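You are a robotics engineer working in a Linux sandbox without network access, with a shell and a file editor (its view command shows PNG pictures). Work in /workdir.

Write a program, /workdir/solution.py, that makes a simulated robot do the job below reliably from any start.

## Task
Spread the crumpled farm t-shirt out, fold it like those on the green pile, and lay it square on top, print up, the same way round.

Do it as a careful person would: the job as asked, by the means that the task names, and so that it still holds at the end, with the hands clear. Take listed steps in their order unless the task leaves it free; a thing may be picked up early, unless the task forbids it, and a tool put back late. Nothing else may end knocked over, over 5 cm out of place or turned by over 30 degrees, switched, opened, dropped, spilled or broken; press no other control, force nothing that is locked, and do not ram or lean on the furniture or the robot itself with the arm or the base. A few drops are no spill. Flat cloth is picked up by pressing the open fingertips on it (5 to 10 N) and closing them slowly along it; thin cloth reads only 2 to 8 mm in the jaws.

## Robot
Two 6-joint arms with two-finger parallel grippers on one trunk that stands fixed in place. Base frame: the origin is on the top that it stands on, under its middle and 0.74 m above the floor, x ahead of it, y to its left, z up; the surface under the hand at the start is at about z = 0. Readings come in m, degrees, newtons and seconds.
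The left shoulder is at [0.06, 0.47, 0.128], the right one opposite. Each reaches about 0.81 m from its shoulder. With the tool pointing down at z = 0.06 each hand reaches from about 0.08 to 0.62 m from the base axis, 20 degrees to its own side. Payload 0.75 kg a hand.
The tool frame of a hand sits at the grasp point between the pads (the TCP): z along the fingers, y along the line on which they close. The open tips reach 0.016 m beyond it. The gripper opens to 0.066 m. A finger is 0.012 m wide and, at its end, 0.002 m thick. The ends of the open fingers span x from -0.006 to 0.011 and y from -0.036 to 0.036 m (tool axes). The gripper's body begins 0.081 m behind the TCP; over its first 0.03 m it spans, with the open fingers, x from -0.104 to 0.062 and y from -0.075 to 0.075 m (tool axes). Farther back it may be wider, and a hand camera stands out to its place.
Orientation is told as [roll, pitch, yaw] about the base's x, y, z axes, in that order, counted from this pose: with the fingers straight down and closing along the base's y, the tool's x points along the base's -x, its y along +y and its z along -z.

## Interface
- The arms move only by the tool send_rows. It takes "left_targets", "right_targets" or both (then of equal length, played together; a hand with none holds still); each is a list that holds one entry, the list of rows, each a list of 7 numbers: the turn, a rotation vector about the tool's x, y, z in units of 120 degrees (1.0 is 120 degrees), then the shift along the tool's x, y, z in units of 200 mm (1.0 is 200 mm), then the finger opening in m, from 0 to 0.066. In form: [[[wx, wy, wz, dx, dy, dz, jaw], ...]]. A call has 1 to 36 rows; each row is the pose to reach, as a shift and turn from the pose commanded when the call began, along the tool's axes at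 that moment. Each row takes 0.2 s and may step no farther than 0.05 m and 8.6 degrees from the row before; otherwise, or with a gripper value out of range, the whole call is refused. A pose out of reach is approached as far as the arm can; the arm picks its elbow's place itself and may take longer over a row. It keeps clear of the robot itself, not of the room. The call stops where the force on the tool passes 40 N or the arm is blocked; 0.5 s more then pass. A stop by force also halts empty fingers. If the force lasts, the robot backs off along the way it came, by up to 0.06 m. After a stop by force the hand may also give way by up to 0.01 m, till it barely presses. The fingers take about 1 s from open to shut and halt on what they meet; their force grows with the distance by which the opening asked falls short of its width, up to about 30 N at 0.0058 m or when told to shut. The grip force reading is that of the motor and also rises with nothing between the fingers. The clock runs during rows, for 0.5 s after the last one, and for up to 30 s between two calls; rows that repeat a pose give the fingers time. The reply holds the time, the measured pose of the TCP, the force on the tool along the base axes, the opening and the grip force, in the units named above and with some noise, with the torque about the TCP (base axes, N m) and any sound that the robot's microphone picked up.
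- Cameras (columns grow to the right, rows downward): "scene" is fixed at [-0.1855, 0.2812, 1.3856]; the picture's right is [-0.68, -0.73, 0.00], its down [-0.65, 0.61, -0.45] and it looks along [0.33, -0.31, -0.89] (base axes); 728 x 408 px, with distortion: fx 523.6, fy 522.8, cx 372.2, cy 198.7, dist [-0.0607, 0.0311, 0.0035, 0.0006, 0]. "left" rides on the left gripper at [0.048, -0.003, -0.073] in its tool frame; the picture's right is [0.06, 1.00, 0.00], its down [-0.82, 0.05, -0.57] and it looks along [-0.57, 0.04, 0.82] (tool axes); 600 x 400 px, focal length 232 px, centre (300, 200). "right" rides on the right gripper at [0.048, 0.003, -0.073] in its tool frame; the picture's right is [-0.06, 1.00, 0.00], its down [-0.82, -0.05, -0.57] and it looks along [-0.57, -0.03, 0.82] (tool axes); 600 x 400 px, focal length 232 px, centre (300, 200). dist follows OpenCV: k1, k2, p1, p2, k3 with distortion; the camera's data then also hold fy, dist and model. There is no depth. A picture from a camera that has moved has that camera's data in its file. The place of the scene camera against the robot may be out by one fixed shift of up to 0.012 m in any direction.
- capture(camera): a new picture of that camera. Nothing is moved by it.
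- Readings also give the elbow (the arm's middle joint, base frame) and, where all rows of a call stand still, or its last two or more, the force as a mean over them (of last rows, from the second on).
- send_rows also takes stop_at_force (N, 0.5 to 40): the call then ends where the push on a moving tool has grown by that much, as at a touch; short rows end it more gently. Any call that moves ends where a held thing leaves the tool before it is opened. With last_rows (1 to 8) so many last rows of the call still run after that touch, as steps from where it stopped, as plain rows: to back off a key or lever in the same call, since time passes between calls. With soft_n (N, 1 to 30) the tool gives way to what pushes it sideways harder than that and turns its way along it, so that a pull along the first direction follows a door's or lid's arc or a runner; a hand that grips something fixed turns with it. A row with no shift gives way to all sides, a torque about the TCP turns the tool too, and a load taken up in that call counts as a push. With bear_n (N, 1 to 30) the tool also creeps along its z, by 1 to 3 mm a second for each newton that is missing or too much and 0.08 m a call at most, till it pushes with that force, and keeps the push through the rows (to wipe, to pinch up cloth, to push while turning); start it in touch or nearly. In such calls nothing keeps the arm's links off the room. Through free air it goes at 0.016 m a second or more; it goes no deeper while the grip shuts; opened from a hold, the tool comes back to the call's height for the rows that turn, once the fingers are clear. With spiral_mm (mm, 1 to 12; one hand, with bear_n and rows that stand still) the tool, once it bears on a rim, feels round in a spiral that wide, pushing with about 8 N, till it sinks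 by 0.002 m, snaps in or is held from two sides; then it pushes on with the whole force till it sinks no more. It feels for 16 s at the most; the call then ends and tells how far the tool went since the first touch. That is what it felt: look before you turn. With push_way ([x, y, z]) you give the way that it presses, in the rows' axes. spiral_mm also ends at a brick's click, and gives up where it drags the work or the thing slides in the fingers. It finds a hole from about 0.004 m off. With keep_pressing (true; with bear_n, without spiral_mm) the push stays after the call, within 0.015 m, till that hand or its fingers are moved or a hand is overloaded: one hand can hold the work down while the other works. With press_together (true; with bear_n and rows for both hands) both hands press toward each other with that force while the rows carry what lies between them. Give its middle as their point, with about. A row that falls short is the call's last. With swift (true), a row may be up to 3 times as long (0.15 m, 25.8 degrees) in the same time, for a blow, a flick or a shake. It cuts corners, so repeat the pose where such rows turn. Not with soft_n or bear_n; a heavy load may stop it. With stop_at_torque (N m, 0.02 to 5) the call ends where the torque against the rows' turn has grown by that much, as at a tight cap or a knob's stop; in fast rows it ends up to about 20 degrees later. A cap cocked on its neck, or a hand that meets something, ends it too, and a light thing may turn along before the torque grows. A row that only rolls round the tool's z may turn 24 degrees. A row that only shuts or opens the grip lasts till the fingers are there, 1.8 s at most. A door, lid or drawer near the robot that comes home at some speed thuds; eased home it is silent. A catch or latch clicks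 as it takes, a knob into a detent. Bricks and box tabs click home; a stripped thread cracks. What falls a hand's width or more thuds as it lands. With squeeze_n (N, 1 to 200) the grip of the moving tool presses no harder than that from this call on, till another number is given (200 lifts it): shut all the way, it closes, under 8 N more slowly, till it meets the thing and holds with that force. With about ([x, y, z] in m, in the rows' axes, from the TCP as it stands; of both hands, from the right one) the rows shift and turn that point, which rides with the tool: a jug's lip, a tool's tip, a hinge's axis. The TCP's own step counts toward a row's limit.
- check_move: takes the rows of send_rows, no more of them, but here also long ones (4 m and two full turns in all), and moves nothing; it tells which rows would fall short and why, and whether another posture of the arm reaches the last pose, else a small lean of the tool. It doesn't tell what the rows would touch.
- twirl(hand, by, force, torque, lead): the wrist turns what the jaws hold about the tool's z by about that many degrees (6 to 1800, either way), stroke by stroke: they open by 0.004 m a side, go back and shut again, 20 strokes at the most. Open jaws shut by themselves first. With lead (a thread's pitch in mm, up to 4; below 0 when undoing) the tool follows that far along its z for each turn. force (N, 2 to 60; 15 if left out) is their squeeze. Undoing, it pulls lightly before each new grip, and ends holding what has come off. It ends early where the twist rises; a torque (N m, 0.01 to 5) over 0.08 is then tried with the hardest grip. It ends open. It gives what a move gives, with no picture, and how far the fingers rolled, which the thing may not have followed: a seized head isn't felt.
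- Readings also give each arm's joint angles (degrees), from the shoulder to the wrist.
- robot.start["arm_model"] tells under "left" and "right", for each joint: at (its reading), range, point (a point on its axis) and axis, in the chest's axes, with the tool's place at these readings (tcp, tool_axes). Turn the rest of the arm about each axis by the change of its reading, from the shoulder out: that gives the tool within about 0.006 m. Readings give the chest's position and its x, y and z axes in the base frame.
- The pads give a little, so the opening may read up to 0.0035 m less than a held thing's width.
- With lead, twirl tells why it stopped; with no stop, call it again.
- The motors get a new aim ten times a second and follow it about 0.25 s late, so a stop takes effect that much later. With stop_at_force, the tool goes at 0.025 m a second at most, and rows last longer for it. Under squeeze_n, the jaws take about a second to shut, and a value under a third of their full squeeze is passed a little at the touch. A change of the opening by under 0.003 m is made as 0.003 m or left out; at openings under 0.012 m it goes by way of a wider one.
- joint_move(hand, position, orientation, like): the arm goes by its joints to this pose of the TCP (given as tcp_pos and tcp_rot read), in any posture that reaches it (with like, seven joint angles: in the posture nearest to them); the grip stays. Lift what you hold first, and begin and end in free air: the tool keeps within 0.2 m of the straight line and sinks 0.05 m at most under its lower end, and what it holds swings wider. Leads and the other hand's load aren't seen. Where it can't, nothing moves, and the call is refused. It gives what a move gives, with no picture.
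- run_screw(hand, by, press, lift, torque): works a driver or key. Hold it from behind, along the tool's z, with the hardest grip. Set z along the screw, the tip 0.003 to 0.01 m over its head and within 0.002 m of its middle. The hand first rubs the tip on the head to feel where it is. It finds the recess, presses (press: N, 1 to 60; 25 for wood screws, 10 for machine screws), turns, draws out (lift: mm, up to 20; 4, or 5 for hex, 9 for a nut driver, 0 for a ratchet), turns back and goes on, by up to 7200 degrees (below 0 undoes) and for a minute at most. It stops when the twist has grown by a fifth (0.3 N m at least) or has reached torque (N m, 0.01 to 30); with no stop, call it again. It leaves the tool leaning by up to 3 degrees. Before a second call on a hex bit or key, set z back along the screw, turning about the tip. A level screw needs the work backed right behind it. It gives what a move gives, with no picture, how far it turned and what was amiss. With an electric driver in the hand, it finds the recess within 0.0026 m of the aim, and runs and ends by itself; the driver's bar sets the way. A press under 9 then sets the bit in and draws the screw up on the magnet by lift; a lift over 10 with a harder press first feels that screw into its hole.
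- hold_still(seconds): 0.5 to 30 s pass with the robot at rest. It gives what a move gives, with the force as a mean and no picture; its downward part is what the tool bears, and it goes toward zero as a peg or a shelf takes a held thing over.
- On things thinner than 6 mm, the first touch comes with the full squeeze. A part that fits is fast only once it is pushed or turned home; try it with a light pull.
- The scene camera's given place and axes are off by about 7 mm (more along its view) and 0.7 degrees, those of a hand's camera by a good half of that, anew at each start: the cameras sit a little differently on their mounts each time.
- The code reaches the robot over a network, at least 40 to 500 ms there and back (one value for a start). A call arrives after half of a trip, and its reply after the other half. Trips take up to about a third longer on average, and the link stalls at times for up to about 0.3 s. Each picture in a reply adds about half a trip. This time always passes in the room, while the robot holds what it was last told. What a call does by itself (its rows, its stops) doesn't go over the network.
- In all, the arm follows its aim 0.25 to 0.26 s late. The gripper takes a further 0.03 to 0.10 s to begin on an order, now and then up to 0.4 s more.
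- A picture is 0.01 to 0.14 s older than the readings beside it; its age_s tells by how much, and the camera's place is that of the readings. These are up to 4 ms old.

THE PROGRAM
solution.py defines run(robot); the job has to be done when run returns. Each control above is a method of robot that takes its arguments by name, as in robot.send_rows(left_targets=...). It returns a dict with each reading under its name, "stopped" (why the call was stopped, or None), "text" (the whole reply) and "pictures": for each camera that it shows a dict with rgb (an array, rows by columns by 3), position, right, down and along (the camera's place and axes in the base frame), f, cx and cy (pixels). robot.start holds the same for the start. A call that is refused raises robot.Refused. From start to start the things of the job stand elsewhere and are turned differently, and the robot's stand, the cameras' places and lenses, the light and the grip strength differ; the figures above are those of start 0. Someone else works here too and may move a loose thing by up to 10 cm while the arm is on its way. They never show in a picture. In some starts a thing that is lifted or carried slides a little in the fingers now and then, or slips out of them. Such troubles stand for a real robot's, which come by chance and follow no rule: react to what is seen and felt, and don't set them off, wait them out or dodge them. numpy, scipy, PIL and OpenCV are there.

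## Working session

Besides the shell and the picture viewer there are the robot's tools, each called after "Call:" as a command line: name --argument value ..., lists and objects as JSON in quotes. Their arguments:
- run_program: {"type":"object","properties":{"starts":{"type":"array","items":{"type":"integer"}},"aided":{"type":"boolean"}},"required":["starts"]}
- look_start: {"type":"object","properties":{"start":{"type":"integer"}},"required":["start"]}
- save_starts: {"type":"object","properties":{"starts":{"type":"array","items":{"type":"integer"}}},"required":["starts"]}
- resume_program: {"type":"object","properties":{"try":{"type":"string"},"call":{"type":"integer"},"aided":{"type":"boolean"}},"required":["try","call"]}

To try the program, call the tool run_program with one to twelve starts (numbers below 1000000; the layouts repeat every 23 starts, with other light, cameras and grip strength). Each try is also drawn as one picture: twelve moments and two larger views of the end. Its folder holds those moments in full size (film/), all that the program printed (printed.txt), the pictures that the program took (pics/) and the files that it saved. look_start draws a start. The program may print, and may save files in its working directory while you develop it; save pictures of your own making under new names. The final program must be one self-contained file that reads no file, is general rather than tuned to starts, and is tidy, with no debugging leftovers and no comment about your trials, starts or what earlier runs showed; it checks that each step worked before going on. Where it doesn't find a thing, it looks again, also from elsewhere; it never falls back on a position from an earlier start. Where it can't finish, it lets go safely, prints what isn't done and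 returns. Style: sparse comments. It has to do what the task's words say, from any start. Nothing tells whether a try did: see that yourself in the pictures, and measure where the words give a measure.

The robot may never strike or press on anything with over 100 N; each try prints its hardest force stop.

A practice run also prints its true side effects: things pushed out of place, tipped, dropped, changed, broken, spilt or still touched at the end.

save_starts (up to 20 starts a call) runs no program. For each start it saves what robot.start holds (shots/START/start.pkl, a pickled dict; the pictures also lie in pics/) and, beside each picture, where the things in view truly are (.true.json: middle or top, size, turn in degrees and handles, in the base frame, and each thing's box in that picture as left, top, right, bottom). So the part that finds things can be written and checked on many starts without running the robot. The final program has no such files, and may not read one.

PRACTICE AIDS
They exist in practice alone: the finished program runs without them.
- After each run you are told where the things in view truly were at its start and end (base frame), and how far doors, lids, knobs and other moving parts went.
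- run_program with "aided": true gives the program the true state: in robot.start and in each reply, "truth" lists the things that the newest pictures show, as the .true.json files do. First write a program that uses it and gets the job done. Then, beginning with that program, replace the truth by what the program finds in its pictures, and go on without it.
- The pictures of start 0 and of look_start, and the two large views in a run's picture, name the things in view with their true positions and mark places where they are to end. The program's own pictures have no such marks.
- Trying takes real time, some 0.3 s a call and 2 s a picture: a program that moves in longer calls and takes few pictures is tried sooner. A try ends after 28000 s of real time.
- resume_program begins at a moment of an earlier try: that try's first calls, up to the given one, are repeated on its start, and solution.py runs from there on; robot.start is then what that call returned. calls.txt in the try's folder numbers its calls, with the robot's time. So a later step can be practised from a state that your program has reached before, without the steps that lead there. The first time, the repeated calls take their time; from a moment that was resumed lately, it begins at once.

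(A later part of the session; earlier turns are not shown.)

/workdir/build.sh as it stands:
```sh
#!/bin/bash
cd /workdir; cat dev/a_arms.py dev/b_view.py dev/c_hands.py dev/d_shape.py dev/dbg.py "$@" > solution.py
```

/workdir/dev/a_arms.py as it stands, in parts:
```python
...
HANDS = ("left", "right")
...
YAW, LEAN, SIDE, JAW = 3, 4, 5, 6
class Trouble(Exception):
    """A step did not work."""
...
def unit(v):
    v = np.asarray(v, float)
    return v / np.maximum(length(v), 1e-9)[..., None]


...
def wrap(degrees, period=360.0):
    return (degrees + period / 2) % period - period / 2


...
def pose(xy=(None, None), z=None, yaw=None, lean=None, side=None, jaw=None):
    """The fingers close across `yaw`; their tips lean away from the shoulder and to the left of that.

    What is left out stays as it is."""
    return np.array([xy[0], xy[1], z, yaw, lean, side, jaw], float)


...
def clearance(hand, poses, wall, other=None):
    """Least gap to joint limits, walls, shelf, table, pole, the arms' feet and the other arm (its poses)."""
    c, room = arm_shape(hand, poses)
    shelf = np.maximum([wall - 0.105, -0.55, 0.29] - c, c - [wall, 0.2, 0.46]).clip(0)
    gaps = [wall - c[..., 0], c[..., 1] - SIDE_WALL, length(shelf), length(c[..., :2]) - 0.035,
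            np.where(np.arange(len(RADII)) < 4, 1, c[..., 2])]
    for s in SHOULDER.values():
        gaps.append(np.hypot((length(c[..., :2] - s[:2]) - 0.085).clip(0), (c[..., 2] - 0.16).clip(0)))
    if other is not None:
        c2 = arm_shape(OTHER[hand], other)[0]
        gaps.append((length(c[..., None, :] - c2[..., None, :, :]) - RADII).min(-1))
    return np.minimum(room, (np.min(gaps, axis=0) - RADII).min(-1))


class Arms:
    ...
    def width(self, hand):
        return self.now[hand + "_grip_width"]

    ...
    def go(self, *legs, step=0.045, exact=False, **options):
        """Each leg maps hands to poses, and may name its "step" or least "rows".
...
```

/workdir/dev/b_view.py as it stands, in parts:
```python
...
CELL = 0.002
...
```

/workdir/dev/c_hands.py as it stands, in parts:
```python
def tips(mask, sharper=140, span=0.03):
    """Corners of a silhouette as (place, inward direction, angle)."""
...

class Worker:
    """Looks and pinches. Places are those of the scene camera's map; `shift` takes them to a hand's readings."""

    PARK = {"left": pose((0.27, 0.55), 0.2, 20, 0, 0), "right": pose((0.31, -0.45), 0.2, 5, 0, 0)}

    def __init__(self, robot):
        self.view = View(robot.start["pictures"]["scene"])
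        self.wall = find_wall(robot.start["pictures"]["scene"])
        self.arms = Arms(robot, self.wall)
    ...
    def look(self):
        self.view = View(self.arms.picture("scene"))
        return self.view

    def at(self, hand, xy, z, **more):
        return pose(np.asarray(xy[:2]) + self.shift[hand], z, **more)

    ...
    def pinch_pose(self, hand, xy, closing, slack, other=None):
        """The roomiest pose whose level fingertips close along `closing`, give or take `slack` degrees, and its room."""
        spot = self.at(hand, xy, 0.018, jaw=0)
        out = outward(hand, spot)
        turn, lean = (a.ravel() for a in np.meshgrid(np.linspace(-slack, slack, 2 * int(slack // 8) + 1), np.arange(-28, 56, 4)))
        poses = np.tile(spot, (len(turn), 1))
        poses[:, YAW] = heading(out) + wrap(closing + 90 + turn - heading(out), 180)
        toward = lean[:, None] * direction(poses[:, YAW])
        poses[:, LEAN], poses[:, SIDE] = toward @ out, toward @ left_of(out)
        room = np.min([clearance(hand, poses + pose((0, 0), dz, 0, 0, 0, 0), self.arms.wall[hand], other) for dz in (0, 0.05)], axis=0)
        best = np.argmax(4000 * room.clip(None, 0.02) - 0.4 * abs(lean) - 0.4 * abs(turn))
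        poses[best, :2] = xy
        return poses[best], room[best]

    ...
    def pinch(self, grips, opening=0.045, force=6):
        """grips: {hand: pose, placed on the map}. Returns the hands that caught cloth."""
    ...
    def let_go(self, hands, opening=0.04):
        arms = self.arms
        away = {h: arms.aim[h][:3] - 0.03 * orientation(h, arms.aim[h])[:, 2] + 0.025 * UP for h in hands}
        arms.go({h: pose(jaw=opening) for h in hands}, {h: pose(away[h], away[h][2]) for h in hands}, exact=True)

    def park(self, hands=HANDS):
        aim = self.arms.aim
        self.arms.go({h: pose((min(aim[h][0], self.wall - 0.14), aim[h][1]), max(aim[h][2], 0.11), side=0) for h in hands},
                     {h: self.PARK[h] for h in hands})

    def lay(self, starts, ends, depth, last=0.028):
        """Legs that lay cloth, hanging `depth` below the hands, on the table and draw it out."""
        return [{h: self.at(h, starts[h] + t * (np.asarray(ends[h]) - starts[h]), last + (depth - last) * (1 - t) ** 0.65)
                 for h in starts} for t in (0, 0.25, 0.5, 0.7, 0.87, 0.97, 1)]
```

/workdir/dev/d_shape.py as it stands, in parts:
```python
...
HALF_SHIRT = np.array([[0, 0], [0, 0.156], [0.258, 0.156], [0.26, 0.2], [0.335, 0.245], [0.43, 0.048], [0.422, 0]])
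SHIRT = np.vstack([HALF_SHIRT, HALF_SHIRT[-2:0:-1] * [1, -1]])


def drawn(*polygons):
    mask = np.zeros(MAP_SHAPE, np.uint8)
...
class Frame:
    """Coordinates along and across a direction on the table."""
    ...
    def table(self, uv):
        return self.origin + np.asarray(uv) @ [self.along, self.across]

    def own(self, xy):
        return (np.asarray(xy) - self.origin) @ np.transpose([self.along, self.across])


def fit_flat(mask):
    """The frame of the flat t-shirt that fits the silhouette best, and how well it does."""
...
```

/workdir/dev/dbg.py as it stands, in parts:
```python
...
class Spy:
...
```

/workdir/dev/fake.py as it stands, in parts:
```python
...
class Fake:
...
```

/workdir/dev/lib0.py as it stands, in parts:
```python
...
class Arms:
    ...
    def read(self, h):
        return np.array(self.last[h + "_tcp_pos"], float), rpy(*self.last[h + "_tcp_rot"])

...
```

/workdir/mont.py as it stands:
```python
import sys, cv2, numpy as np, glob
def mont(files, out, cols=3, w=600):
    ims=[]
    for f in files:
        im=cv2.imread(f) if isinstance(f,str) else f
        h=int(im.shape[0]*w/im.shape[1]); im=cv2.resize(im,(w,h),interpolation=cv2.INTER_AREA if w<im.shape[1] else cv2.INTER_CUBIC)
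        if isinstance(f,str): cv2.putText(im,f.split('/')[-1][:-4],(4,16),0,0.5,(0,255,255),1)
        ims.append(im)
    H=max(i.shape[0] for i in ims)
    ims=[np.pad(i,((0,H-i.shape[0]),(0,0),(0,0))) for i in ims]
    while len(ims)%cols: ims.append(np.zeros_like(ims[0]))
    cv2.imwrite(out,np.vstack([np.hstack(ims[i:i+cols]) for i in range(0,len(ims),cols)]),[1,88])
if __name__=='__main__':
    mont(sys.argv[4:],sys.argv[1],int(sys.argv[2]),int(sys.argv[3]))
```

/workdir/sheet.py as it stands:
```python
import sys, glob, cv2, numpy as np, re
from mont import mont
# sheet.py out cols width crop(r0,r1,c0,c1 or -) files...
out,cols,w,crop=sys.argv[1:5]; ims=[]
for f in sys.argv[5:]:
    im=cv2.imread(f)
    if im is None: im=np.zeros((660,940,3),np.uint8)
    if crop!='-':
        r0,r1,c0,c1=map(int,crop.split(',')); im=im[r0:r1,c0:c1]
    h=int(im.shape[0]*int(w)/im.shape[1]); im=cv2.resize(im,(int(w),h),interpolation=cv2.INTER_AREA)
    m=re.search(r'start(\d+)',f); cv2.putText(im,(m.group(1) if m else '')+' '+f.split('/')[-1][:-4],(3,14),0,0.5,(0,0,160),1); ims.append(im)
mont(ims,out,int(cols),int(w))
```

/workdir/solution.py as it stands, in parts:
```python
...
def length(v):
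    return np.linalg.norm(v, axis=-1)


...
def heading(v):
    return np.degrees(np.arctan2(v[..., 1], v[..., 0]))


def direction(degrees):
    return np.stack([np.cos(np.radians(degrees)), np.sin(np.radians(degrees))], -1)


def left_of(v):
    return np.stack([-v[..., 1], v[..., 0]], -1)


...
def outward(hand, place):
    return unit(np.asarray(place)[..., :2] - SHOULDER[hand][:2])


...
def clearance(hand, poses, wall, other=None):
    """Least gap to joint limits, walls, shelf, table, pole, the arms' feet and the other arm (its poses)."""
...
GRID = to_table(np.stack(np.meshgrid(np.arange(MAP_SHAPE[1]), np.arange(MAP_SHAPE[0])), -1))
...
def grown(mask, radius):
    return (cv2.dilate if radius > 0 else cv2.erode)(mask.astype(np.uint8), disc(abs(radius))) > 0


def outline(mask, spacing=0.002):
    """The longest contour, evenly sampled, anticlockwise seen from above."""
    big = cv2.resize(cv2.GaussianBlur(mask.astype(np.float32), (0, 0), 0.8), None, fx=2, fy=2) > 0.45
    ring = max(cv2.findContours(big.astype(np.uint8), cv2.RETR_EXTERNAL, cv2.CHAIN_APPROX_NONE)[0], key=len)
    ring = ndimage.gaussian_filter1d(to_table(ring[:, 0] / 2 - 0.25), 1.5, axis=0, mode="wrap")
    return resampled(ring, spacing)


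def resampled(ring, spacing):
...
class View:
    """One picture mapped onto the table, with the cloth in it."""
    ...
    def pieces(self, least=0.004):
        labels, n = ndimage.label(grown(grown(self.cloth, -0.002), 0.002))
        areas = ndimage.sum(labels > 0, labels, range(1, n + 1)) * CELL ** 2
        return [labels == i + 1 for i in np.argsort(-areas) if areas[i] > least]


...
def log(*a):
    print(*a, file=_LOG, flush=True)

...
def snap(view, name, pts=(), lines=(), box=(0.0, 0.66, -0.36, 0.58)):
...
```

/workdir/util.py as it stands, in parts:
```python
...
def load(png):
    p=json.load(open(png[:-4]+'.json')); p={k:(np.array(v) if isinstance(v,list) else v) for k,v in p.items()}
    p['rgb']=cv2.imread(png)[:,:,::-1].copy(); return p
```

View /tmp/a.jpg

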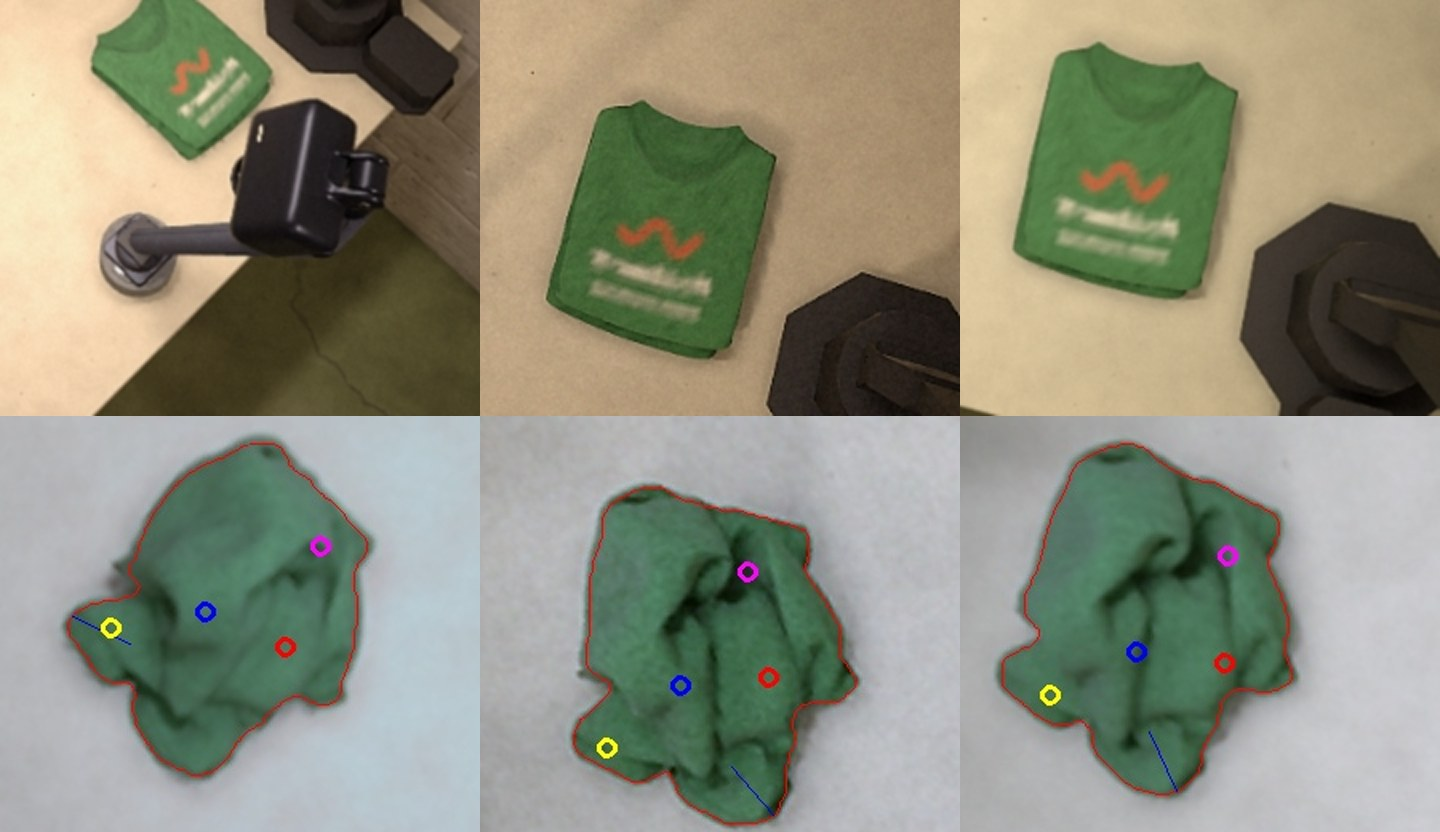

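```bash
cd /workdir; cat >> dev/d_shape.py <<'EOF'


def folded_along(angle, offset):
    """The t-shirt's two parts and its corners once it is folded on a line, as places along and off that line."""
    line = Frame([0.225, 0] + offset * direction(angle + 90), angle)
    edge = line.own(resampled(SHIRT, 0.008))
    parts = [np.stack([edge[:, 0], (side * edge[:, 1]).clip(0)], -1)[side * edge[:, 1] > -0.008] for side in (1, -1)]
    corners = line.own(CORNERS)
    return parts, np.stack([corners[:, 0], abs(corners[:, 1])], -1), corners[:, 1] < 0


def coarse(polygons, middle):
    image = np.zeros((62, 80), np.uint8)
    for polygon in polygons:
        if len(polygon) > 2:
            cv2.fillPoly(image, [np.round((polygon - [middle - 0.4, -0.04]) * 1600).astype(np.int32)], 1, shift=4)
    return image


def centred(polygons):
    """A coarse picture of the polygons, with their middle at the picture's, and where that middle was."""
    guess = np.vstack(polygons)[:, 0].mean()
    middle = guess + 0.01 * (np.nonzero(coarse(polygons, guess))[1].mean() - 40)
    return coarse(polygons, middle).ravel().astype(np.float32), middle


class FoldedShapes:
    """Silhouettes of the t-shirt with one straight fold, to tell which corner lies where."""

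    def __init__(self):
        self.folds = [folded_along(a, d) for a in range(0, 360, 5) for d in np.arange(0, 0.25, 0.012)]
        images, self.middles = zip(*(centred(parts) for parts, _, _ in self.folds))
        self.images = np.array(images)

    def fit(self, mask):
        """Overlap of the best shape, the places of CORNERS in it, and which of them lie clear of the other part."""
        ring, best = outline(mask, 0.004), (0.0,)
        hull = cv2.approxPolyDP(cv2.convexHull(ring.astype(np.float32)), 0.012, True)[:, 0]
        for a, b in zip(hull, np.roll(hull, -1, 0)):
            if length(b - a) < 0.2:
                continue
            for turn in (-4, 0, 4):
                line = Frame((a + b) / 2, heading(b - a) + turn)
                for inset in (0.005, -0.005):
                    image, middle = centred([line.own(ring) - [0, inset]])
                    shared = self.images @ image
                    scores = shared / (self.images.sum(1) + image.sum() - shared)
                    i = scores.argmax()
                    if scores[i] > best[0]:
                        best = scores[i], i, Frame(line.table([middle - self.middles[i], inset]), line.angle)
        if len(best) == 1:
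            return 0.0, None, None
        score, i, line = best
        parts, corners, in_second = self.folds[i]
        clear = [c[1] < 0.04 or len(parts[1 - k]) < 3
                 or cv2.pointPolygonTest(parts[1 - k].astype(np.float32), tuple(map(float, c)), True) < -0.02
                 for c, k in zip(corners, in_second.astype(int))]
        log("   parts", [len(p) for p in parts]); self.parts = [line.table(p) for p in parts if len(p) > 2]  # DBG
        return score, line.table(corners), np.array(clear)
EOF
python3 - <<'EOF'
s=open('/workdir/dev/d_shape.py').read()
s=s.replace("SHIRT = np.vstack([HALF_SHIRT, HALF_SHIRT[-2:0:-1] * [1, -1]])\n","SHIRT = np.vstack([HALF_SHIRT, HALF_SHIRT[-2:0:-1] * [1, -1]])\nCORNERS = SHIRT[[1, -1, 4, -4]]\nHEM, SLEEVES = [0, 1], [2, 3]\n")
open('/workdir/dev/d_shape.py','w').write(s)
EOF
./build.sh dev/e5.py; cat > /tmp/t3.py <<'EOF'
import sys,os,glob,json,time,pickle; sys.path.insert(0,'/workdir'); os.makedirs('/tmp/t',exist_ok=True); os.chdir('/tmp/t')
import solution as S, util, numpy as np
from scipy import ndimage
import cv2
ok=0
for d in sorted(glob.glob('/workdir/shots/*')):
    st=pickle.load(open(d+'/start.pkl','rb')); v=S.View(st['pictures']['scene'])
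    tr=json.load(open(d+'/pics/000_scene.true.json'))['things']; sh=[t for t in tr if t['name'].startswith('green farm')][0]
    m=[m for m in v.pieces() if S.GRID[m][:,1].mean()>-0.1][0]
    c2=np.array(sh['own_corners'][2][:2])-np.array(sh['centre'][:2])+S.GRID[m].mean(0)
    out=[]
    for r in (0.03,0.04,0.05):
        core=S.grown(S.grown(m,-r),r); dist=ndimage.distance_transform_edt(~core)*S.CELL*m
        lab,n=ndimage.label(dist>0.004); vol=ndimage.sum(dist,lab,range(1,n+1)); o=np.argsort(-vol)
        p=S.GRID[np.unravel_index((dist*(lab==o[0]+1)).argmax(),m.shape)]
        out.append((round(float(np.linalg.norm(p-c2)),3),round(vol[o[0]]/vol[o[1]],1) if n>1 else 9))
    print(d[-2:],out)
EOF
python3 /tmp/t3.py | sed 's/np.float64//g'
cat > /tmp/t4.py <<'EOF'
import sys,os,glob,json,time,pickle; sys.path.insert(0,'/workdir'); os.makedirs('/tmp/t',exist_ok=True); os.chdir('/tmp/t')
import solution as S, util, numpy as np
t=time.time(); F=S.FoldedShapes(); print(time.time()-t)
for st,ns in ((0,(0,)),):pass
for d in sorted(glob.glob('/workdir/runs/008_start*')):
    recs=json.load(open(d+'/recs.json')); last=None
    for r in recs:
        if r['cam']!='scene': continue
        sh=[t for t in r['truth'] if t['name'].startswith('green farm')][0]
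        if sh['top_z']>0.1 or sh['lies_open']<0.45: continue
        if last is not None and abs(sh['lies_open']-last)<0.005: continue
        lines=[l for l in open(d+'/log.txt') if l.startswith(f"#{r['n']-1} ")]
        if 'p=[0.2' not in lines[0][:80] : continue
        last=sh['lies_open']
        v=S.View(util.load(f"{d}/pics/{r['n']:03d}_scene.png")); m=[m for m in v.pieces() if S.GRID[m][:,1].mean()>-0.1][0]
        t=time.time(); q,c,clear=F.fit(m)
        S.snap(v,f"{d.split('start')[1]}_{r['n']}_{q:.2f}_{''.join(str(int(x)) for x in clear)}",c,F.parts,box=(0.05,0.65,-0.25,0.5))
EOF
rm -f /tmp/t/*.jpg; python3 /tmp/t4.py;  python3 sheet.py /tmp/a.jpg 5 380 - /tmp/t/s*.jpg
```

```text
/0 [(0.014, (15.9)), (0.014, (3.7)), (0.014, (1.6))]
/1 [(0.013, (4.7)), (0.013, (2.7)), (0.12, (1.2))]
10 [(0.016, (18.6)), (0.016, (4.2)), (0.016, (1.6))]
11 [(0.169, (1.2)), (0.013, (1.1)), (0.118, (2.3))]
12 [(0.013, (8.8)), (0.013, (3.3)), (0.013, (1.3))]
13 [(0.013, (1.4)), (0.013, (1.6)), (0.121, (1.4))]
14 [(0.013, (2.1)), (0.013, (3.1)), (0.124, (1.6))]
15 [(0.015, (6.5)), (0.015, (2.4)), (0.015, (1.0))]
16 [(0.012, (13.0)), (0.012, (5.3)), (0.012, (1.4))]
17 [(0.012, (7.3)), (0.013, (3.6)), (0.013, (1.1))]
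18 [(0.012, (8.5)), (0.013, (3.0)), (0.013, (1.4))]
19 [(0.012, (8.6)), (0.012, (3.0)), (0.012, (1.1))]
/2 [(0.012, (2.5)), (0.012, (1.8)), (0.121, (1.5))]
20 [(0.015, (10.7)), (0.015, (5.0)), (0.015, (1.3))]
21 [(0.014, (9.1)), (0.014, (3.0)), (0.014, (1.3))]
22 [(0.014, (11.8)), (0.014, (5.9)), (0.014, (1.5))]
23 [(0.013, (3.1)), (0.013, (2.0)), (0.117, (1.8))]
24 [(0.015, (7.3)), (0.015, (3.8)), (0.015, (1.3))]
25 [(0.012, (5.4)), (0.012, (2.7)), (0.012, (1.1))]
/3 [(0.013, (13.8)), (0.013, (2.9)), (0.013, (1.3))]
/4 [(0.012, (4.7)), (0.012, (2.4)), (0.113, (1.2))]
46 [(0.013, (5.0)), (0.013, (4.7)), (0.117, (1.0))]
47 [(0.014, (6.7)), (0.014, (3.5)), (0.113, (1.0))]
/5 [(0.013, (8.8)), (0.013, (3.4)), (0.014, (1.2))]
/6 [(0.169, (1.0)), (0.014, (1.7)), (0.125, (1.5))]
/7 [(0.012, (6.4)), (0.012, (2.3)), (0.117, (1.1))]
/8 [(0.014, (20.8)), (0.014, (3.3)), (0.014, (1.5))]
/9 [(0.013, (5.1)), (0.013, (3.3)), (0.016, (1.2))]
0.2845163345336914Traceback (most recent call last):
  File "/tmp/t4.py", line 15, in <module>
    v=S.View(util.load(f"{d}/pics/{r['n']:03d}_scene.png")); m=[m for m in v.pieces() if S.GRID[m][:,1].mean()>-0.1][0]
             ~~~~~~~~~^^^^^^^^^^^^^^^^^^^^^^^^^^^^^^^^^^^^
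  File "/workdir/util.py", line 21, in load
    p=json.load(open(png[:-4]+'.json')); p={k:(np.array(v) if isinstance(v,list) else v) for k,v in p.items()}
                ~~~~^^^^^^^^^^^^^^^^^^
FileNotFoundError: [Errno 2] No such file or directory: '/workdir/runs/008_start0/pics/063_scene.json'
[ WARN:0@0.007] global loadsave.cpp:275 findDecoder imread_('/tmp/t/s*.jpg'): can't open/read file: check file path/integrity
```

View /tmp/a.jpg

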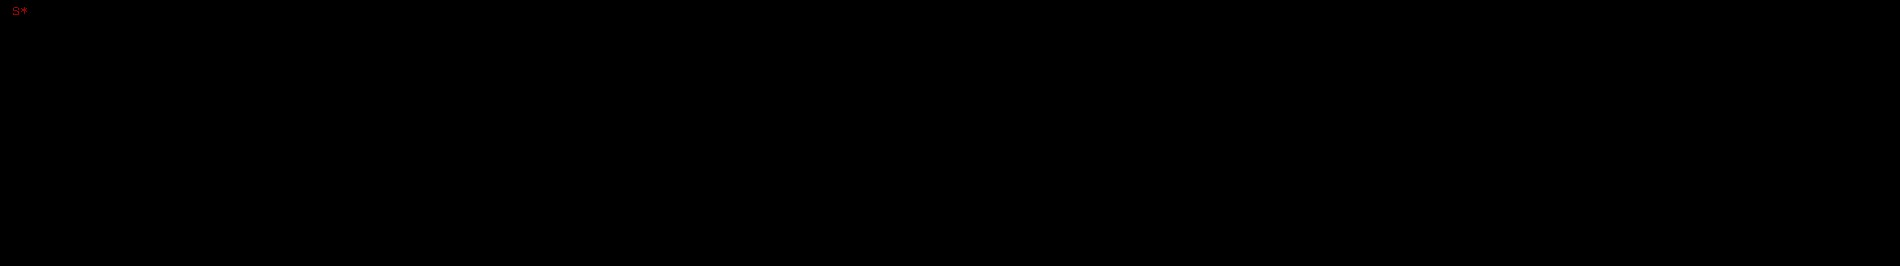

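```bash
cd /workdir; cat >> util.py <<'EOF'
def scenes(d):
    """(rec, png) for each scene capture of a run"""
    import glob
    recs=[r for r in json.load(open(d+'/recs.json')) if r['cam']=='scene']
    pngs=sorted(glob.glob(d+'/pics/*_scene.png'))
    return list(zip(recs,pngs[len(pngs)-len(recs):]))
EOF
python3 - <<'EOF'
s=open('/tmp/t4.py').read()
s=s.replace("for r in recs:","for r,png in util.scenes(d):").replace('''util.load(f"{d}/pics/{r['n']:03d}_scene.png")''','util.load(png)')
open('/tmp/t4.py','w').write(s)
EOF
rm -f /tmp/t/*.jpg; python3 /tmp/t4.py;  python3 sheet.py /tmp/a.jpg 5 380 - /tmp/t/s*.jpg
```

```text
0.2984504699707031
```

View /tmp/a.jpg

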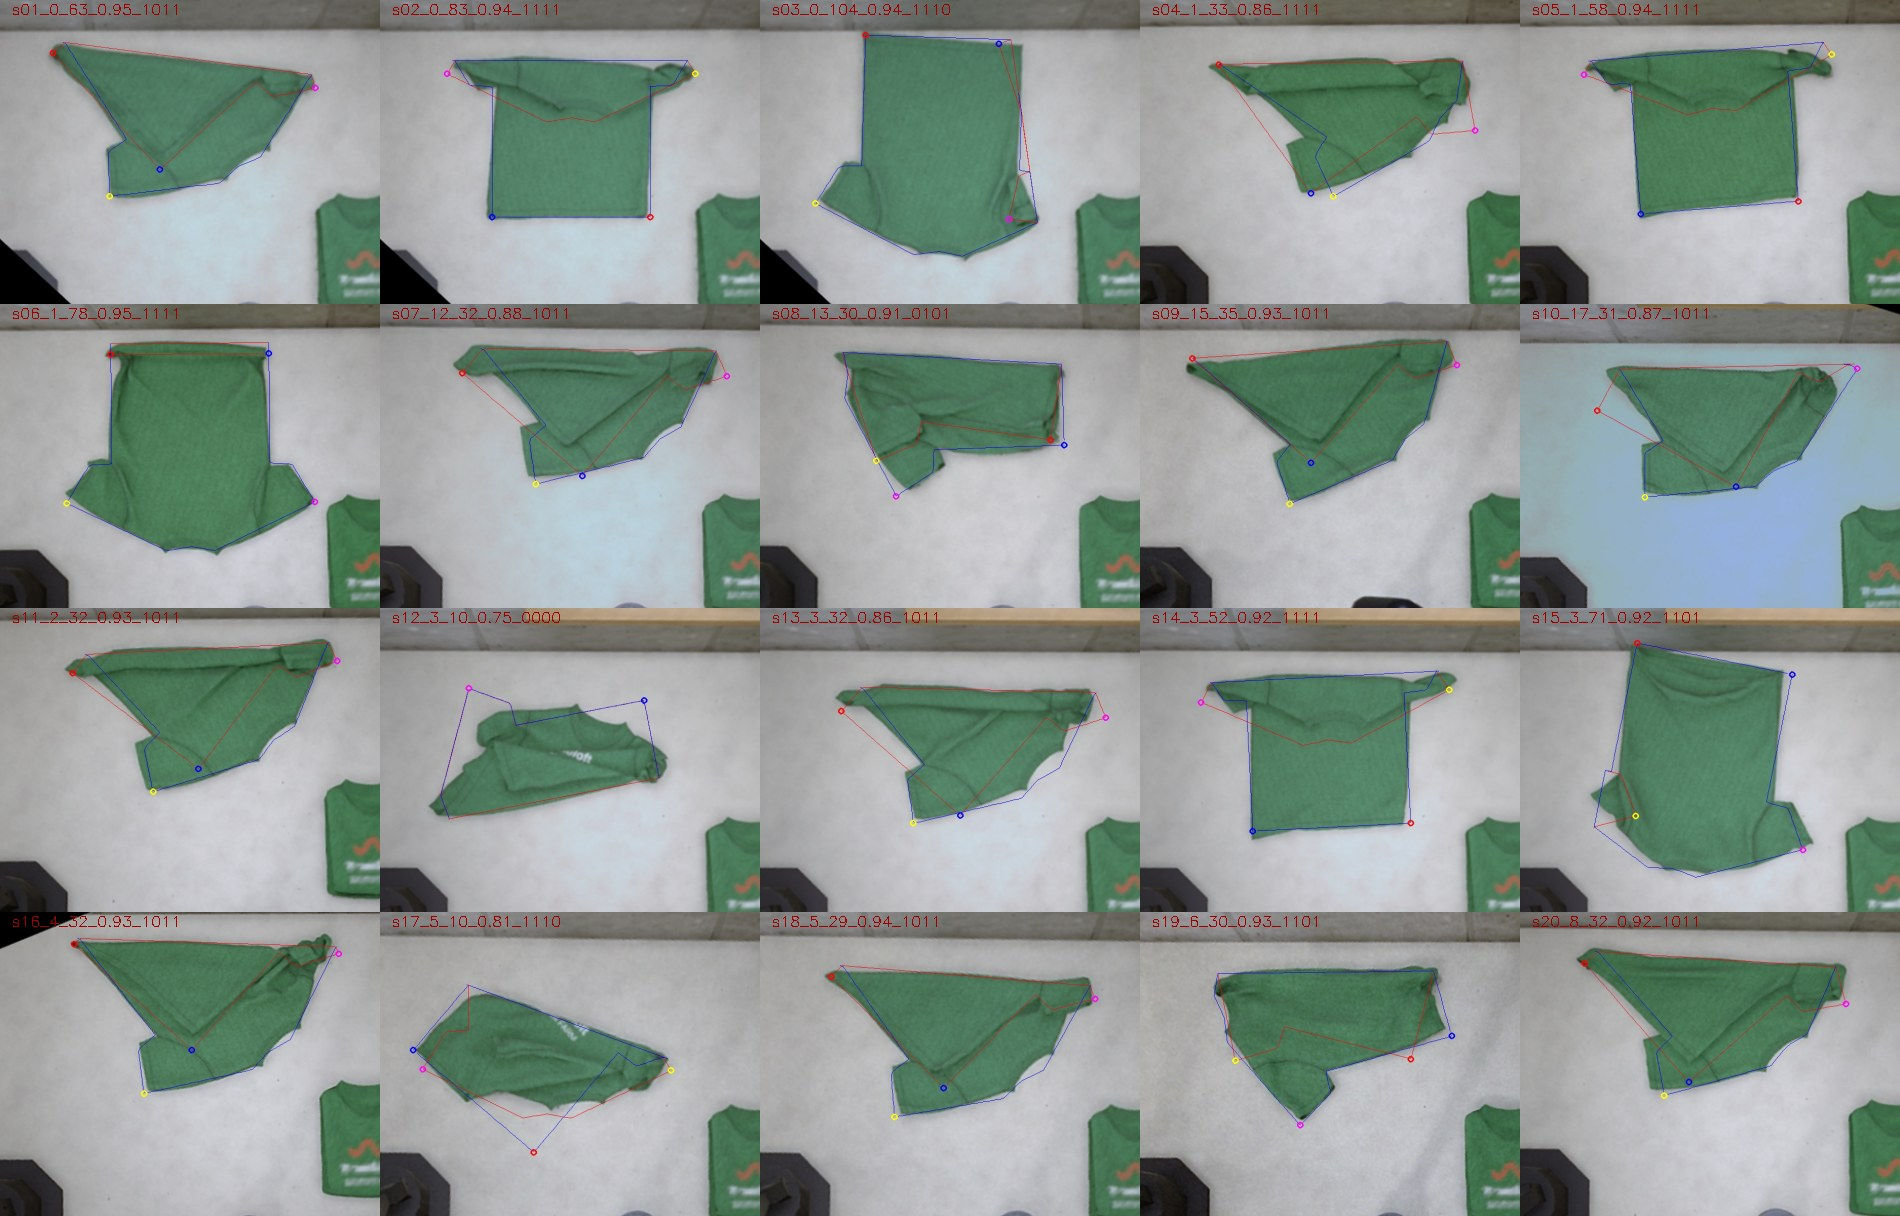

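```bash
cd /workdir; python3 - <<'EOF'
import re,glob
for d in sorted(glob.glob('runs/008_start*')):
    cur=[]
    for l in open(d+'/log.txt'):
        m=re.search(r'STRETCH d=([\d.]+) gap-d=([-\d.]+) F=([-\d.]+)',l)
        if m: cur.append(f"{float(m[1])*1000:.0f}:{float(m[2])*1000:.0f}/{m[3]}")
        elif cur and ('pic' in l or 'trouble' in l):
            print(d.split('start')[1],' '.join(cur), 'SLIP' if 'trouble' in l else ''); cur=[]
EOF
grep -h "sight" runs/008_start*/log.txt | awk '{print $(NF-1)}' | sort | uniq -c | tr '\n' ' '
```

```text
0 424:-11/2.9 439:-12/3.6 454:-12/4.0 469:-11/4.1 484:-12/3.1 499:-14/4.4 514:-14/4.8 529:-14/4.3 544:-16/5.3 559:-18/6.7 
0 460:-5/3.2 475:-5/3.8 490:-6/3.9 505:-6/3.8 520:-8/5.2 535:-9/5.5 
0 435:-5/3.4 450:-6/4.0 465:-9/4.8 480:-9/4.8 495:-14/6.7 
0 285:-6/3.9 300:-7/4.3 315:-8/4.4 330:-10/5.6 
1 400:-14/4.2 415:-14/4.0 430:-13/3.9 445:-13/3.8 460:-14/3.5 475:-15/4.5 490:-16/5.5 505:-19/7.4 
1 435:-8/3.5 450:-8/4.0 465:-9/4.2 480:-11/4.0 495:-13/5.5 510:-15/5.9 
1 285:-7/4.1 300:-8/4.0 315:-8/4.2 330:-9/5.1 
12 462:-1/2.9 477:-5/3.6 492:-5/3.4 507:-6/4.5 522:-8/4.8 537:-9/5.1 552:-10/6.3 
13 388:-9/4.3 403:-9/4.2 418:-11/3.8 433:-13/5.5 448:-15/5.7 
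15 421:-10/3.8 436:-10/3.9 451:-11/4.2 466:-10/3.6 481:-9/2.9 496:-10/4.1 511:-12/4.6 526:-11/3.8 541:-14/5.2 556:-16/6.2 
17 392:-8/3.3 407:-8/3.0 422:-8/3.8 437:-9/4.0 452:-9/4.8 467:-10/5.7 
2 450:-11/3.6 465:-10/3.1 480:-9/3.8 495:-10/3.3 510:-11/4.8 525:-11/4.9 540:-12/6.0 
3 444:-9/3.0 459:-11/2.4 474:-11/3.2 489:-12/4.7 504:-14/4.5 519:-18/5.5 534:-20/7.0 
3 435:-15/3.4 450:-14/4.8 465:-16/4.4 480:-16/5.2 495:-18/6.4 
3 285:-13/3.4 300:-15/3.6 315:-15/4.3 330:-17/5.3 
4 441:-12/2.6 456:-13/3.5 471:-13/3.2 486:-12/4.5 501:-12/5.1 516:-13/4.0 531:-16/6.8 
5 462:-7/3.9 477:-9/3.5 492:-8/3.7 507:-10/5.8 
6 395:-11/3.8 410:-10/3.6 425:-11/4.5 440:-12/4.8 455:-15/6.2 
8 435:-4/3.6 450:-4/3.9 465:-4/3.5 480:-6/4.5 495:-6/4.3 510:-7/5.5 525:-9/7.2 
      1 0.83       1 0.84       1 0.9       2 0.92       2 0.93       1 0.94       4 0.96       5 0.97       7 0.98      18 0.99      11 1.0 
```

```bash
cd /workdir; python3 - <<'EOF'
s=open('dev/a_arms.py').read()
s=s.replace("length(shelf), length(c[..., :2]) - 0.035,","length(shelf), pole,")
s=s.replace("    gaps = [wall - c[..., 0]","    pole = np.hypot(c[..., 0] + 0.15 * c[..., 2], c[..., 1]) - np.where(c[..., 2] < 0.1, 0.05, 0.03)\n    gaps = [wall - c[..., 0]")
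open('dev/a_arms.py','w').write(s)
s=open('dev/c_hands.py').read()
old=s[s.index("        turn, lean = (a.ravel()"):s.index("        toward = lean[:, None]")]
new='''        turn, lean, flip = (a.ravel() for a in np.meshgrid(np.linspace(-slack, slack, 2 * int(slack // 8) + 1),
                                                           np.arange(-52, 53, 4), [90, 270]))
        roll = wrap(closing + flip + turn - heading(out))
        poses = np.tile(spot, (len(turn), 1))
        poses[:, YAW] = heading(out) + roll
'''
s=s.replace(old,new).replace("- 0.4 * abs(lean) - 0.4 * abs(turn))","- 0.4 * abs(lean) - 0.4 * abs(turn) - 0.05 * abs(roll) - 99 * (abs(roll) > 125))")
s=s.replace('''class Worker:''','''def lobes(mask, radius=0.04):
    """Flaps that stand out from a heap, biggest first, in the form of tips."""
    beyond = ndimage.distance_transform_edt(~grown(grown(mask, -radius), radius)) * CELL * mask
    labels, n = ndimage.label(beyond > 0.004)
    sizes, corners = ndimage.sum(beyond, labels, range(1, n + 1)), tips(mask, 170)
    ends = [GRID[ndimage.maximum_position(beyond, labels, i + 1)] for i in np.argsort(-sizes)]
    return [min(corners, key=lambda t: length(t[0] - end)) for end in ends]


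class Worker:''')
open('dev/c_hands.py','w').write(s)
EOF
cat > dev/e6.py <<'EOF'
SQUEEZE = 28
MID = 0.13

def shirt_mask(W):
    W.look()
    m = W.view.cloth & ~W.pile
    lab, n = ndimage.label(grown(grown(m, -0.003), 0.003))
    return lab == 1 + np.argmax(np.bincount(lab.ravel())[1:])

def mark(W, name, extra=(), lines=()):
    snap(W.view, name, [], list(lines) + [np.array([t[0], t[0] + 0.04 * t[1]]) for t in extra])

def grip_at(W, h, t, closing=None, slack=45, other=None):
    g, room = W.pinch_pose(h, t[0] + 0.013 * t[1], heading(t[1]) + 90 if closing is None else closing, slack, other)
    if room < 0.002 and slack < 90:
        return grip_at(W, h, t, closing, 90, other)
    return g if room > 0.002 else None

def grips_at(W, tl, tr, closing=None, slack=45):
    r = grip_at(W, "right", tr, closing, slack)
    l = None if r is None else grip_at(W, "left", tl, closing, slack, r + pose(W.shift["right"], 0, 0, 0, 0, 0))
    return None if l is None else {"left": l, "right": r}

def stretch_lay(W, g, d, top, hem):
    A = W.arms
    if len(W.pinch(g)) < 2: raise Trouble("missed")
    def ends(x, d):
        return {"left": np.array([x, MID + d / 2]), "right": np.array([x, MID - d / 2])}
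    def both(x, d, z, **k):
        return {h: W.at(h, p, z, **k) for h, p in ends(x, d).items()}
    z, x0, x1, depth = (0.46, 0.065, 0.505, 0.41) if hem else (0.39, 0.16, 0.46, 0.28)
    up = both(0.25, d, z, lean=20)
    up["left"][YAW], up["right"][YAW] = (-90, 90) if hem else (np.clip(A.aim["left"][YAW], -110, 20), np.clip(A.aim["right"][YAW], 0, 130))
    A.go({h: pose(z=0.12, side=0) for h in HANDS}, up)
    while d < top:
        d += 0.02
        A.go(both(0.25, d, z))
        F = (A.now["right_force"][1] - A.now["left_force"][1]) / 2
        log(f"   STRETCH d={d:.3f} F={F:.1f} w={A.width('left')},{A.width('right')}")
        if F > 5.2:
            d -= 0.02
            break
    A.go(both(x0, d, z), {"left": pose(), "rows": 4}, *W.lay(ends(x0, d), ends(x1, d), depth), step=0.033)
    W.let_go(HANDS); W.park()

def draw_out(W, g):
    A = W.arms
    if not W.pinch({"left": g}): raise Trouble("missed")
    a, b = np.array([0.35, 0.52]), np.array([0.35, -0.02])
    legs = W.lay({"left": a}, {"left": b}, 0.48)
    for leg, lean in zip(legs, np.linspace(50, 0, 7)): leg["left"][LEAN] = lean
    A.go({"left": pose(z=0.15, side=0)}, {"left": W.at("left", (0.33, 0.33), 0.45, lean=30, yaw=-40)}, {"left": W.at("left", a, 0.58, lean=60)}, {"left": pose(), "rows": 5}, *legs, step=0.042)
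    W.let_go(["left"]); W.park()
    T = tips(shirt_mask(W))
    tr, tl = min(T, key=lambda t: length(t[0] - b)), max(T, key=lambda t: length(t[0] - b))
    mark(W, "line", [tl, tr])
    g = grips_at(W, tl, tr)
    if g is None: raise Trouble("unreachable")
    stretch_lay(W, g, min(length(tl[0] - tr[0]) - 0.01, 0.48), 0.53, False)

def spread(W):
    shapes = FoldedShapes()
    for k in range(9):
        try:
            m = shirt_mask(W); T = tips(m); ring = outline(m)
            frame, fit = fit_flat(m)
            q, C, clear = shapes.fit(m)
            log("state", round(fit, 2), round(frame.angle), round(q, 2), clear, (W.view.orange & m).sum())
            first = lobes(m)
            if fit > 0.86 and abs(wrap(frame.angle - 180)) < 20:
                mark(W, "flat", [], [frame.table(np.vstack([SHIRT, SHIRT[:1]]))])
                if (W.view.orange & m).sum() < 30: return frame
                first = [min(T, key=lambda t: length(t[0] - frame.table(CORNERS[3])))]
            elif q > 0.84:
                near = [min(T, key=lambda t: length(t[0] - c)) for c in C]
                err = np.array([length(t[0] - c) for t, c in zip(near, C)])
                edge = np.linspace(near[0][0], near[1][0], 9)
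                straight = cKDTree(ring).query(edge)[0].max() < 0.02 and 0.26 < length(edge[0] - edge[-1]) < 0.35
                log("err", np.round(err, 3), straight)
                pair = HEM if clear[HEM].all() and err[HEM].max() < 0.035 and straight else SLEEVES if clear[SLEEVES].all() and err[SLEEVES].max() < 0.07 else None
                if pair:
                    tl, tr = sorted([near[i] for i in pair], key=lambda t: -t[0][1])
                    mark(W, "laid", [tl, tr], shapes.parts)
                    g = grips_at(W, tl, tr, 0, 16) if pair is HEM else grips_at(W, tl, tr)
                    if g is not None:
                        stretch_lay(W, g, *((0.315, 0.3, True) if pair is HEM else (0.43, 0.465, False)))
                        continue
                first = [near[i] for i in (2, 3, 0, 1) if clear[i] and err[i] < 0.03] + first
            t = next(t for t in first if grip_at(W, "left", t) is not None)
            mark(W, "heap", [t])
            draw_out(W, grip_at(W, "left", t))
        except Trouble as e:
            log("trouble", e)
            W.let_go(HANDS); W.park()

def turn_over(W, moves, end_z=0.03, rise=0.8, lean=None):
    """moves: {hand: (grip, end place)}"""
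    A = W.arms
    if len(W.pinch({h: g for h, (g, _) in moves.items()})) < len(moves): raise Trouble("missed")
    legs = []
    for a in np.radians(np.arange(30, 181, 30)):
        t = (1 - np.cos(a)) / 2
        legs.append({h: W.at(h, g[:2] + t * (e - g[:2]), 0.02 + t * (end_z - 0.02) + rise * length(e - g[:2]) / 2 * np.sin(a), side=g[SIDE] * (1 - t) ** 2,
                             lean=None if lean is None else g[LEAN] + t * (lean - g[LEAN])) for h, (g, e) in moves.items()})
    A.go(*legs, step=0.03)
    W.let_go(list(moves), 0.03); W.park(list(moves))

HALF = 0.092
def side_move(W, h, frame, m, side, u0, u1, other=None):
    uv = frame.own(outline(m)); uv = uv[(uv[:, 0] > u0) & (uv[:, 0] < u1)]
    u, v = uv[(side * uv[:, 1]).argmax()]; v *= side
    log("   side", side, u0, round(u, 3), round(v, 3))
    if v < HALF + 0.015: return {}
    t = (frame.table([u, side * v]), -side * frame.across)
    g = grip_at(W, h, t, frame.angle + 90, 48, other)
    if g is None: raise Trouble("unreachable")
    return {h: (g, frame.table([u, side * (2 * HALF - v + 0.013)]))}

def fold(W, frame, V):
    SLEEVE, HEMC, PIT = (0.27, 0.4), (0.018, 0.03), (0.2, 0.22)
    box = [frame.table([[0, -HALF], [0.43, -HALF], [0.43, HALF], [0, HALF], [0, -HALF]])]
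    R, L = 1, -1
    plan = [[("right", R, SLEEVE), ("left", R, HEMC)]] if V < 2 else [[("right", R, SLEEVE)], [("left", R, HEMC)]]
    plan += [[[("left", L, SLEEVE)], [("left", L, HEMC)]], [[("left", L, HEMC)], [("left", L, SLEEVE)]], [[("left", L, PIT)], [("left", L, SLEEVE)], [("left", L, HEMC)]]][V]
    m = shirt_mask(W)
    for step in plan:
        moves = {}
        for h, side, (u0, u1) in step:
            moves.update(side_move(W, h, frame, m, side, u0, u1))
        if moves:
            try:
                turn_over(W, moves)
            except Trouble as e:
                log("trouble", e); W.let_go(HANDS); W.park()
            m = shirt_mask(W); mark(W, "fold", [], box)
    log("HALF FOLD")
    uv = frame.own(outline(m)); top = uv[:, 0].max()
    near = uv[uv[:, 0] < uv[:, 0].min() + 0.05]
    cs = [near[(s * near[:, 1] - near[:, 0]).argmax()] for s in (L, R)]
    ts = [(frame.table(c), unit(frame.along - s * frame.across)) for c, s in zip(cs, (L, R))]
    ts = [(t[0] + 0.006 * t[1], t[1]) for t in ts]
    g = grips_at(W, *ts, slack=90)
    if g is None: raise Trouble("unreachable")
    turn_over(W, {h: (g[h], frame.table([top - 0.02, frame.own(g[h][:2])[1]])) for h in HANDS}, end_z=0.04, lean=25)
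    m = shirt_mask(W); mark(W, "half", [], box)

def run(robot):
    robot = Spy(robot)
    W = Worker(robot); A = W.arms
    pm = [m for m in W.view.pieces() if GRID[m][:, 1].mean() < -0.1][0]
    W.pile = grown(pm, 0.006)
    V = int(abs(robot.start["left_tcp_pos"][0]) * 1e4) % 3
    log("variant", V)
    try:
        frame = spread(W)
        if frame: fold(W, frame, V)
    except Trouble as e:
        log("trouble", e); print("trouble", e)
EOF
./build.sh dev/e6.py; cat > /tmp/t1.py <<'EOF'
import sys,glob; sys.path.insert(0,'/workdir/dev'); sys.path.insert(0,'/workdir')
from fake import *
import util,time
sc=util.scenes('/workdir/runs/008_start1'); P={r['n']:util.load(p) for r,p in sc}; print(list(P))
f=Fake(1); f.pics=[f.cur,P[10],P[33],P[58]]
fl=dict(P[78]); fl['position']=fl['position']-[0.055,0,0]; f.pics+=[fl]
S.run(f); print(f.r['clock'])
EOF
V=1 python3 /tmp/t1.py | awk '{ if ($6+0<1) print}' | cut -c1-110 | awk -F'[(,]' '$2<0.015'; grep -v "^#\|sight" /tmp/t/log.txt; python3 - <<'EOF'
import pickle
print([(s,int(abs(pickle.load(open(f'/workdir/shots/{s}/start.pkl','rb'))['left_tcp_pos'][0])*1e4)%3) for s in range(26)])
EOF
```

```text
t 18.8 rows 3 tight (0.01, 'left', 2, [0.35, -0.02, 0.08, -40.0, 0.0, 0.0, 0.0])
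t 51.8 rows 16 tight (0.009, 'right', 1, [0.45, -0.15, 0.11, 0.0, 44.0, -0.0, 0.0])
t 157.4 rows 17 tight (-0.012, 'left', 5, [0.45, 0.2, 0.12, -14.31, 25.81, -0.0, 0.0])
trouble the right arm has no room
157.4
variant 2
state 0.15 -22 0.0 None 0
   STRETCH d=0.435 F=0.2 w=0.002,0.002
   STRETCH d=0.455 F=0.2 w=0.002,0.002
   STRETCH d=0.475 F=0.2 w=0.002,0.002
   STRETCH d=0.495 F=0.2 w=0.002,0.002
   STRETCH d=0.515 F=0.2 w=0.002,0.002
   STRETCH d=0.535 F=0.2 w=0.002,0.002
   parts [108, 100]
state 0.5 150 0.86 [ True  True  True  True] 0
err [0.014 0.019 0.064 0.059] False
   STRETCH d=0.450 F=0.2 w=0.002,0.002
   STRETCH d=0.470 F=0.2 w=0.002,0.002
   parts [77, 131]
state 0.71 0 0.94 [ True  True  True  True] 0
err [0.014 0.007 0.032 0.019] True
   parts [34, 174]
state 0.91 179 0.93 [ True  True  True  True] 0
   side 1 0.27 0.324 0.243
   side 1 0.018 0.03 0.143
   tight left -0.023 [ 5.0600e-01 -9.0000e-03  1.3000e-01 -8.9880e+00  4.6358e+01  2.2177e+01
  4.5000e-02]
trouble the left arm has no room
   side -1 0.2 0.2 0.16
   side -1 0.27 0.318 0.242
   side -1 0.018 0.029 0.156
HALF FOLD
   tight right -0.016 [ 4.9400e-01 -7.0000e-03  1.3000e-01 -5.0790e+00  4.0214e+01 -2.8329e+01
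  4.5000e-02]
trouble the right arm has no room
[(0, 1), (1, 2), (2, 1), (3, 1), (4, 1), (5, 2), (6, 0), (7, 1), (8, 1), (9, 2), (10, 2), (11, 2), (12, 1), (13, 0), (14, 1), (15, 0), (16, 1), (17, 0), (18, 0), (19, 1), (20, 1), (21, 2), (22, 1), (23, 1), (24, 0), (25, 1)]
```

```bash
cd /workdir; cat > /tmp/t5.py <<'EOF'
import sys,os; sys.path.insert(0,'/workdir'); os.chdir('/tmp/t')
import solution as S, numpy as np
np.set_printoptions(precision=3,suppress=True,linewidth=150)
# best achievable room and the allowed yaw range at some places (no other arm)
for h,xy in [('left',(0.51,-0.015)),('left',(0.51,0.085)),('left',(0.51,0.28)),('left',(0.51,0.21)),('right',(0.51,-0.015)),('right',(0.51,0.05)),('right',(0.51,0.085)),('right',(0.49,0.05)),('right',(0.46,-0.11))]:
    out=S.outward(h,np.array(xy)); res=[]
    for yaw in range(-150,181,15):
        lam=np.arange(-56,57,2.); t=lam[:,None]*S.direction(yaw)
        P=np.tile(S.pose(xy,0.018,yaw,0,0,0),(len(lam),1)); P[:,4]=t@out; P[:,5]=t@S.left_of(out)
        r=np.minimum(S.clearance(h,P,0.6),S.clearance(h,P+S.pose((0,0),0.05,0,0,0,0),0.6))
        if r.max()>0.004: res.append(f"{yaw}:{lam[r.argmax()]:.0f}/{r.max()*1000:.0f}")
    print(h,xy,'out',round(float(S.heading(out))),' '.join(res))
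EOF
python3 /tmp/t5.py
```

```text
left (0.51, -0.015) out -47 -90:36/7 -75:38/25 -60:36/28 -45:32/29 -30:34/28 -15:38/27 0:42/14 90:-38/7 105:-34/16 120:-32/23 135:-30/27 150:-32/25 165:-34/20 180:-38/7
left (0.51, 0.085) out -41 -150:-32/24 -90:32/7 -75:34/13 -60:32/23 -45:30/30 -30:32/29 -15:32/25 0:32/28 15:32/28 30:44/28 90:-36/7 105:-34/13 120:-32/23 135:-30/30 150:-28/35 165:-26/39 180:-26/40
left (0.51, 0.28) out -23 -150:-24/37 -135:-30/30 -120:-32/23 -105:-34/16 -90:-38/7 -75:26/20 -60:24/28 -45:26/22 -30:28/22 -15:28/18 0:26/12 15:26/13 30:28/20 45:30/30 60:38/37 75:44/27 90:-36/7 105:-26/20 120:-22/32 135:-20/46 150:-20/55 165:-20/55 180:-20/55
left (0.51, 0.21) out -30 -150:-28/35 -135:-30/30 -120:-32/23 -105:-34/16 -90:-32/7 -75:28/21 -60:26/30 -45:28/27 -30:32/28 -15:28/18 0:28/17 15:28/18 30:30/26 45:32/34 60:36/31 75:40/25 90:-34/7 105:-28/21 120:-24/34 135:-24/45 150:-24/43 165:-24/39 180:-24/36
right (0.51, -0.015) out 45 -150:-28/35 -135:-30/30 -120:-32/23 -105:-34/16 -90:-38/7 -15:46/12 0:36/27 15:32/28 30:32/29 45:30/30 60:36/28 75:36/20 90:32/7 165:-40/4 180:-34/20
right (0.51, 0.05) out 49 -150:-36/13 -135:-36/15 -120:-36/15 -105:-38/9 15:42/12 30:40/25 45:44/28 60:42/27 75:42/19 90:44/4
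right (0.51, 0.085) out 51 -135:-40/4 -120:-40/4 30:46/12 45:46/23 60:46/22 75:46/9
right (0.49, 0.05) out 50 -150:-34/19 -135:-32/20 -120:-34/20 -105:-34/15 -90:-38/7 15:40/18 30:38/27 45:42/28 60:36/28 75:38/27 90:42/15
right (0.46, -0.11) out 42 -150:-20/55 -135:-22/50 -120:-24/43 -105:-26/30 -90:-30/18 -75:18/16 -60:18/31 -45:18/39 -30:16/41 -15:18/39 0:18/39 15:18/39 30:16/41 45:18/39 60:22/36 75:26/30 90:30/18 105:36/18 120:-18/31 135:-22/46 150:-20/55 165:-18/58 180:-18/59
```

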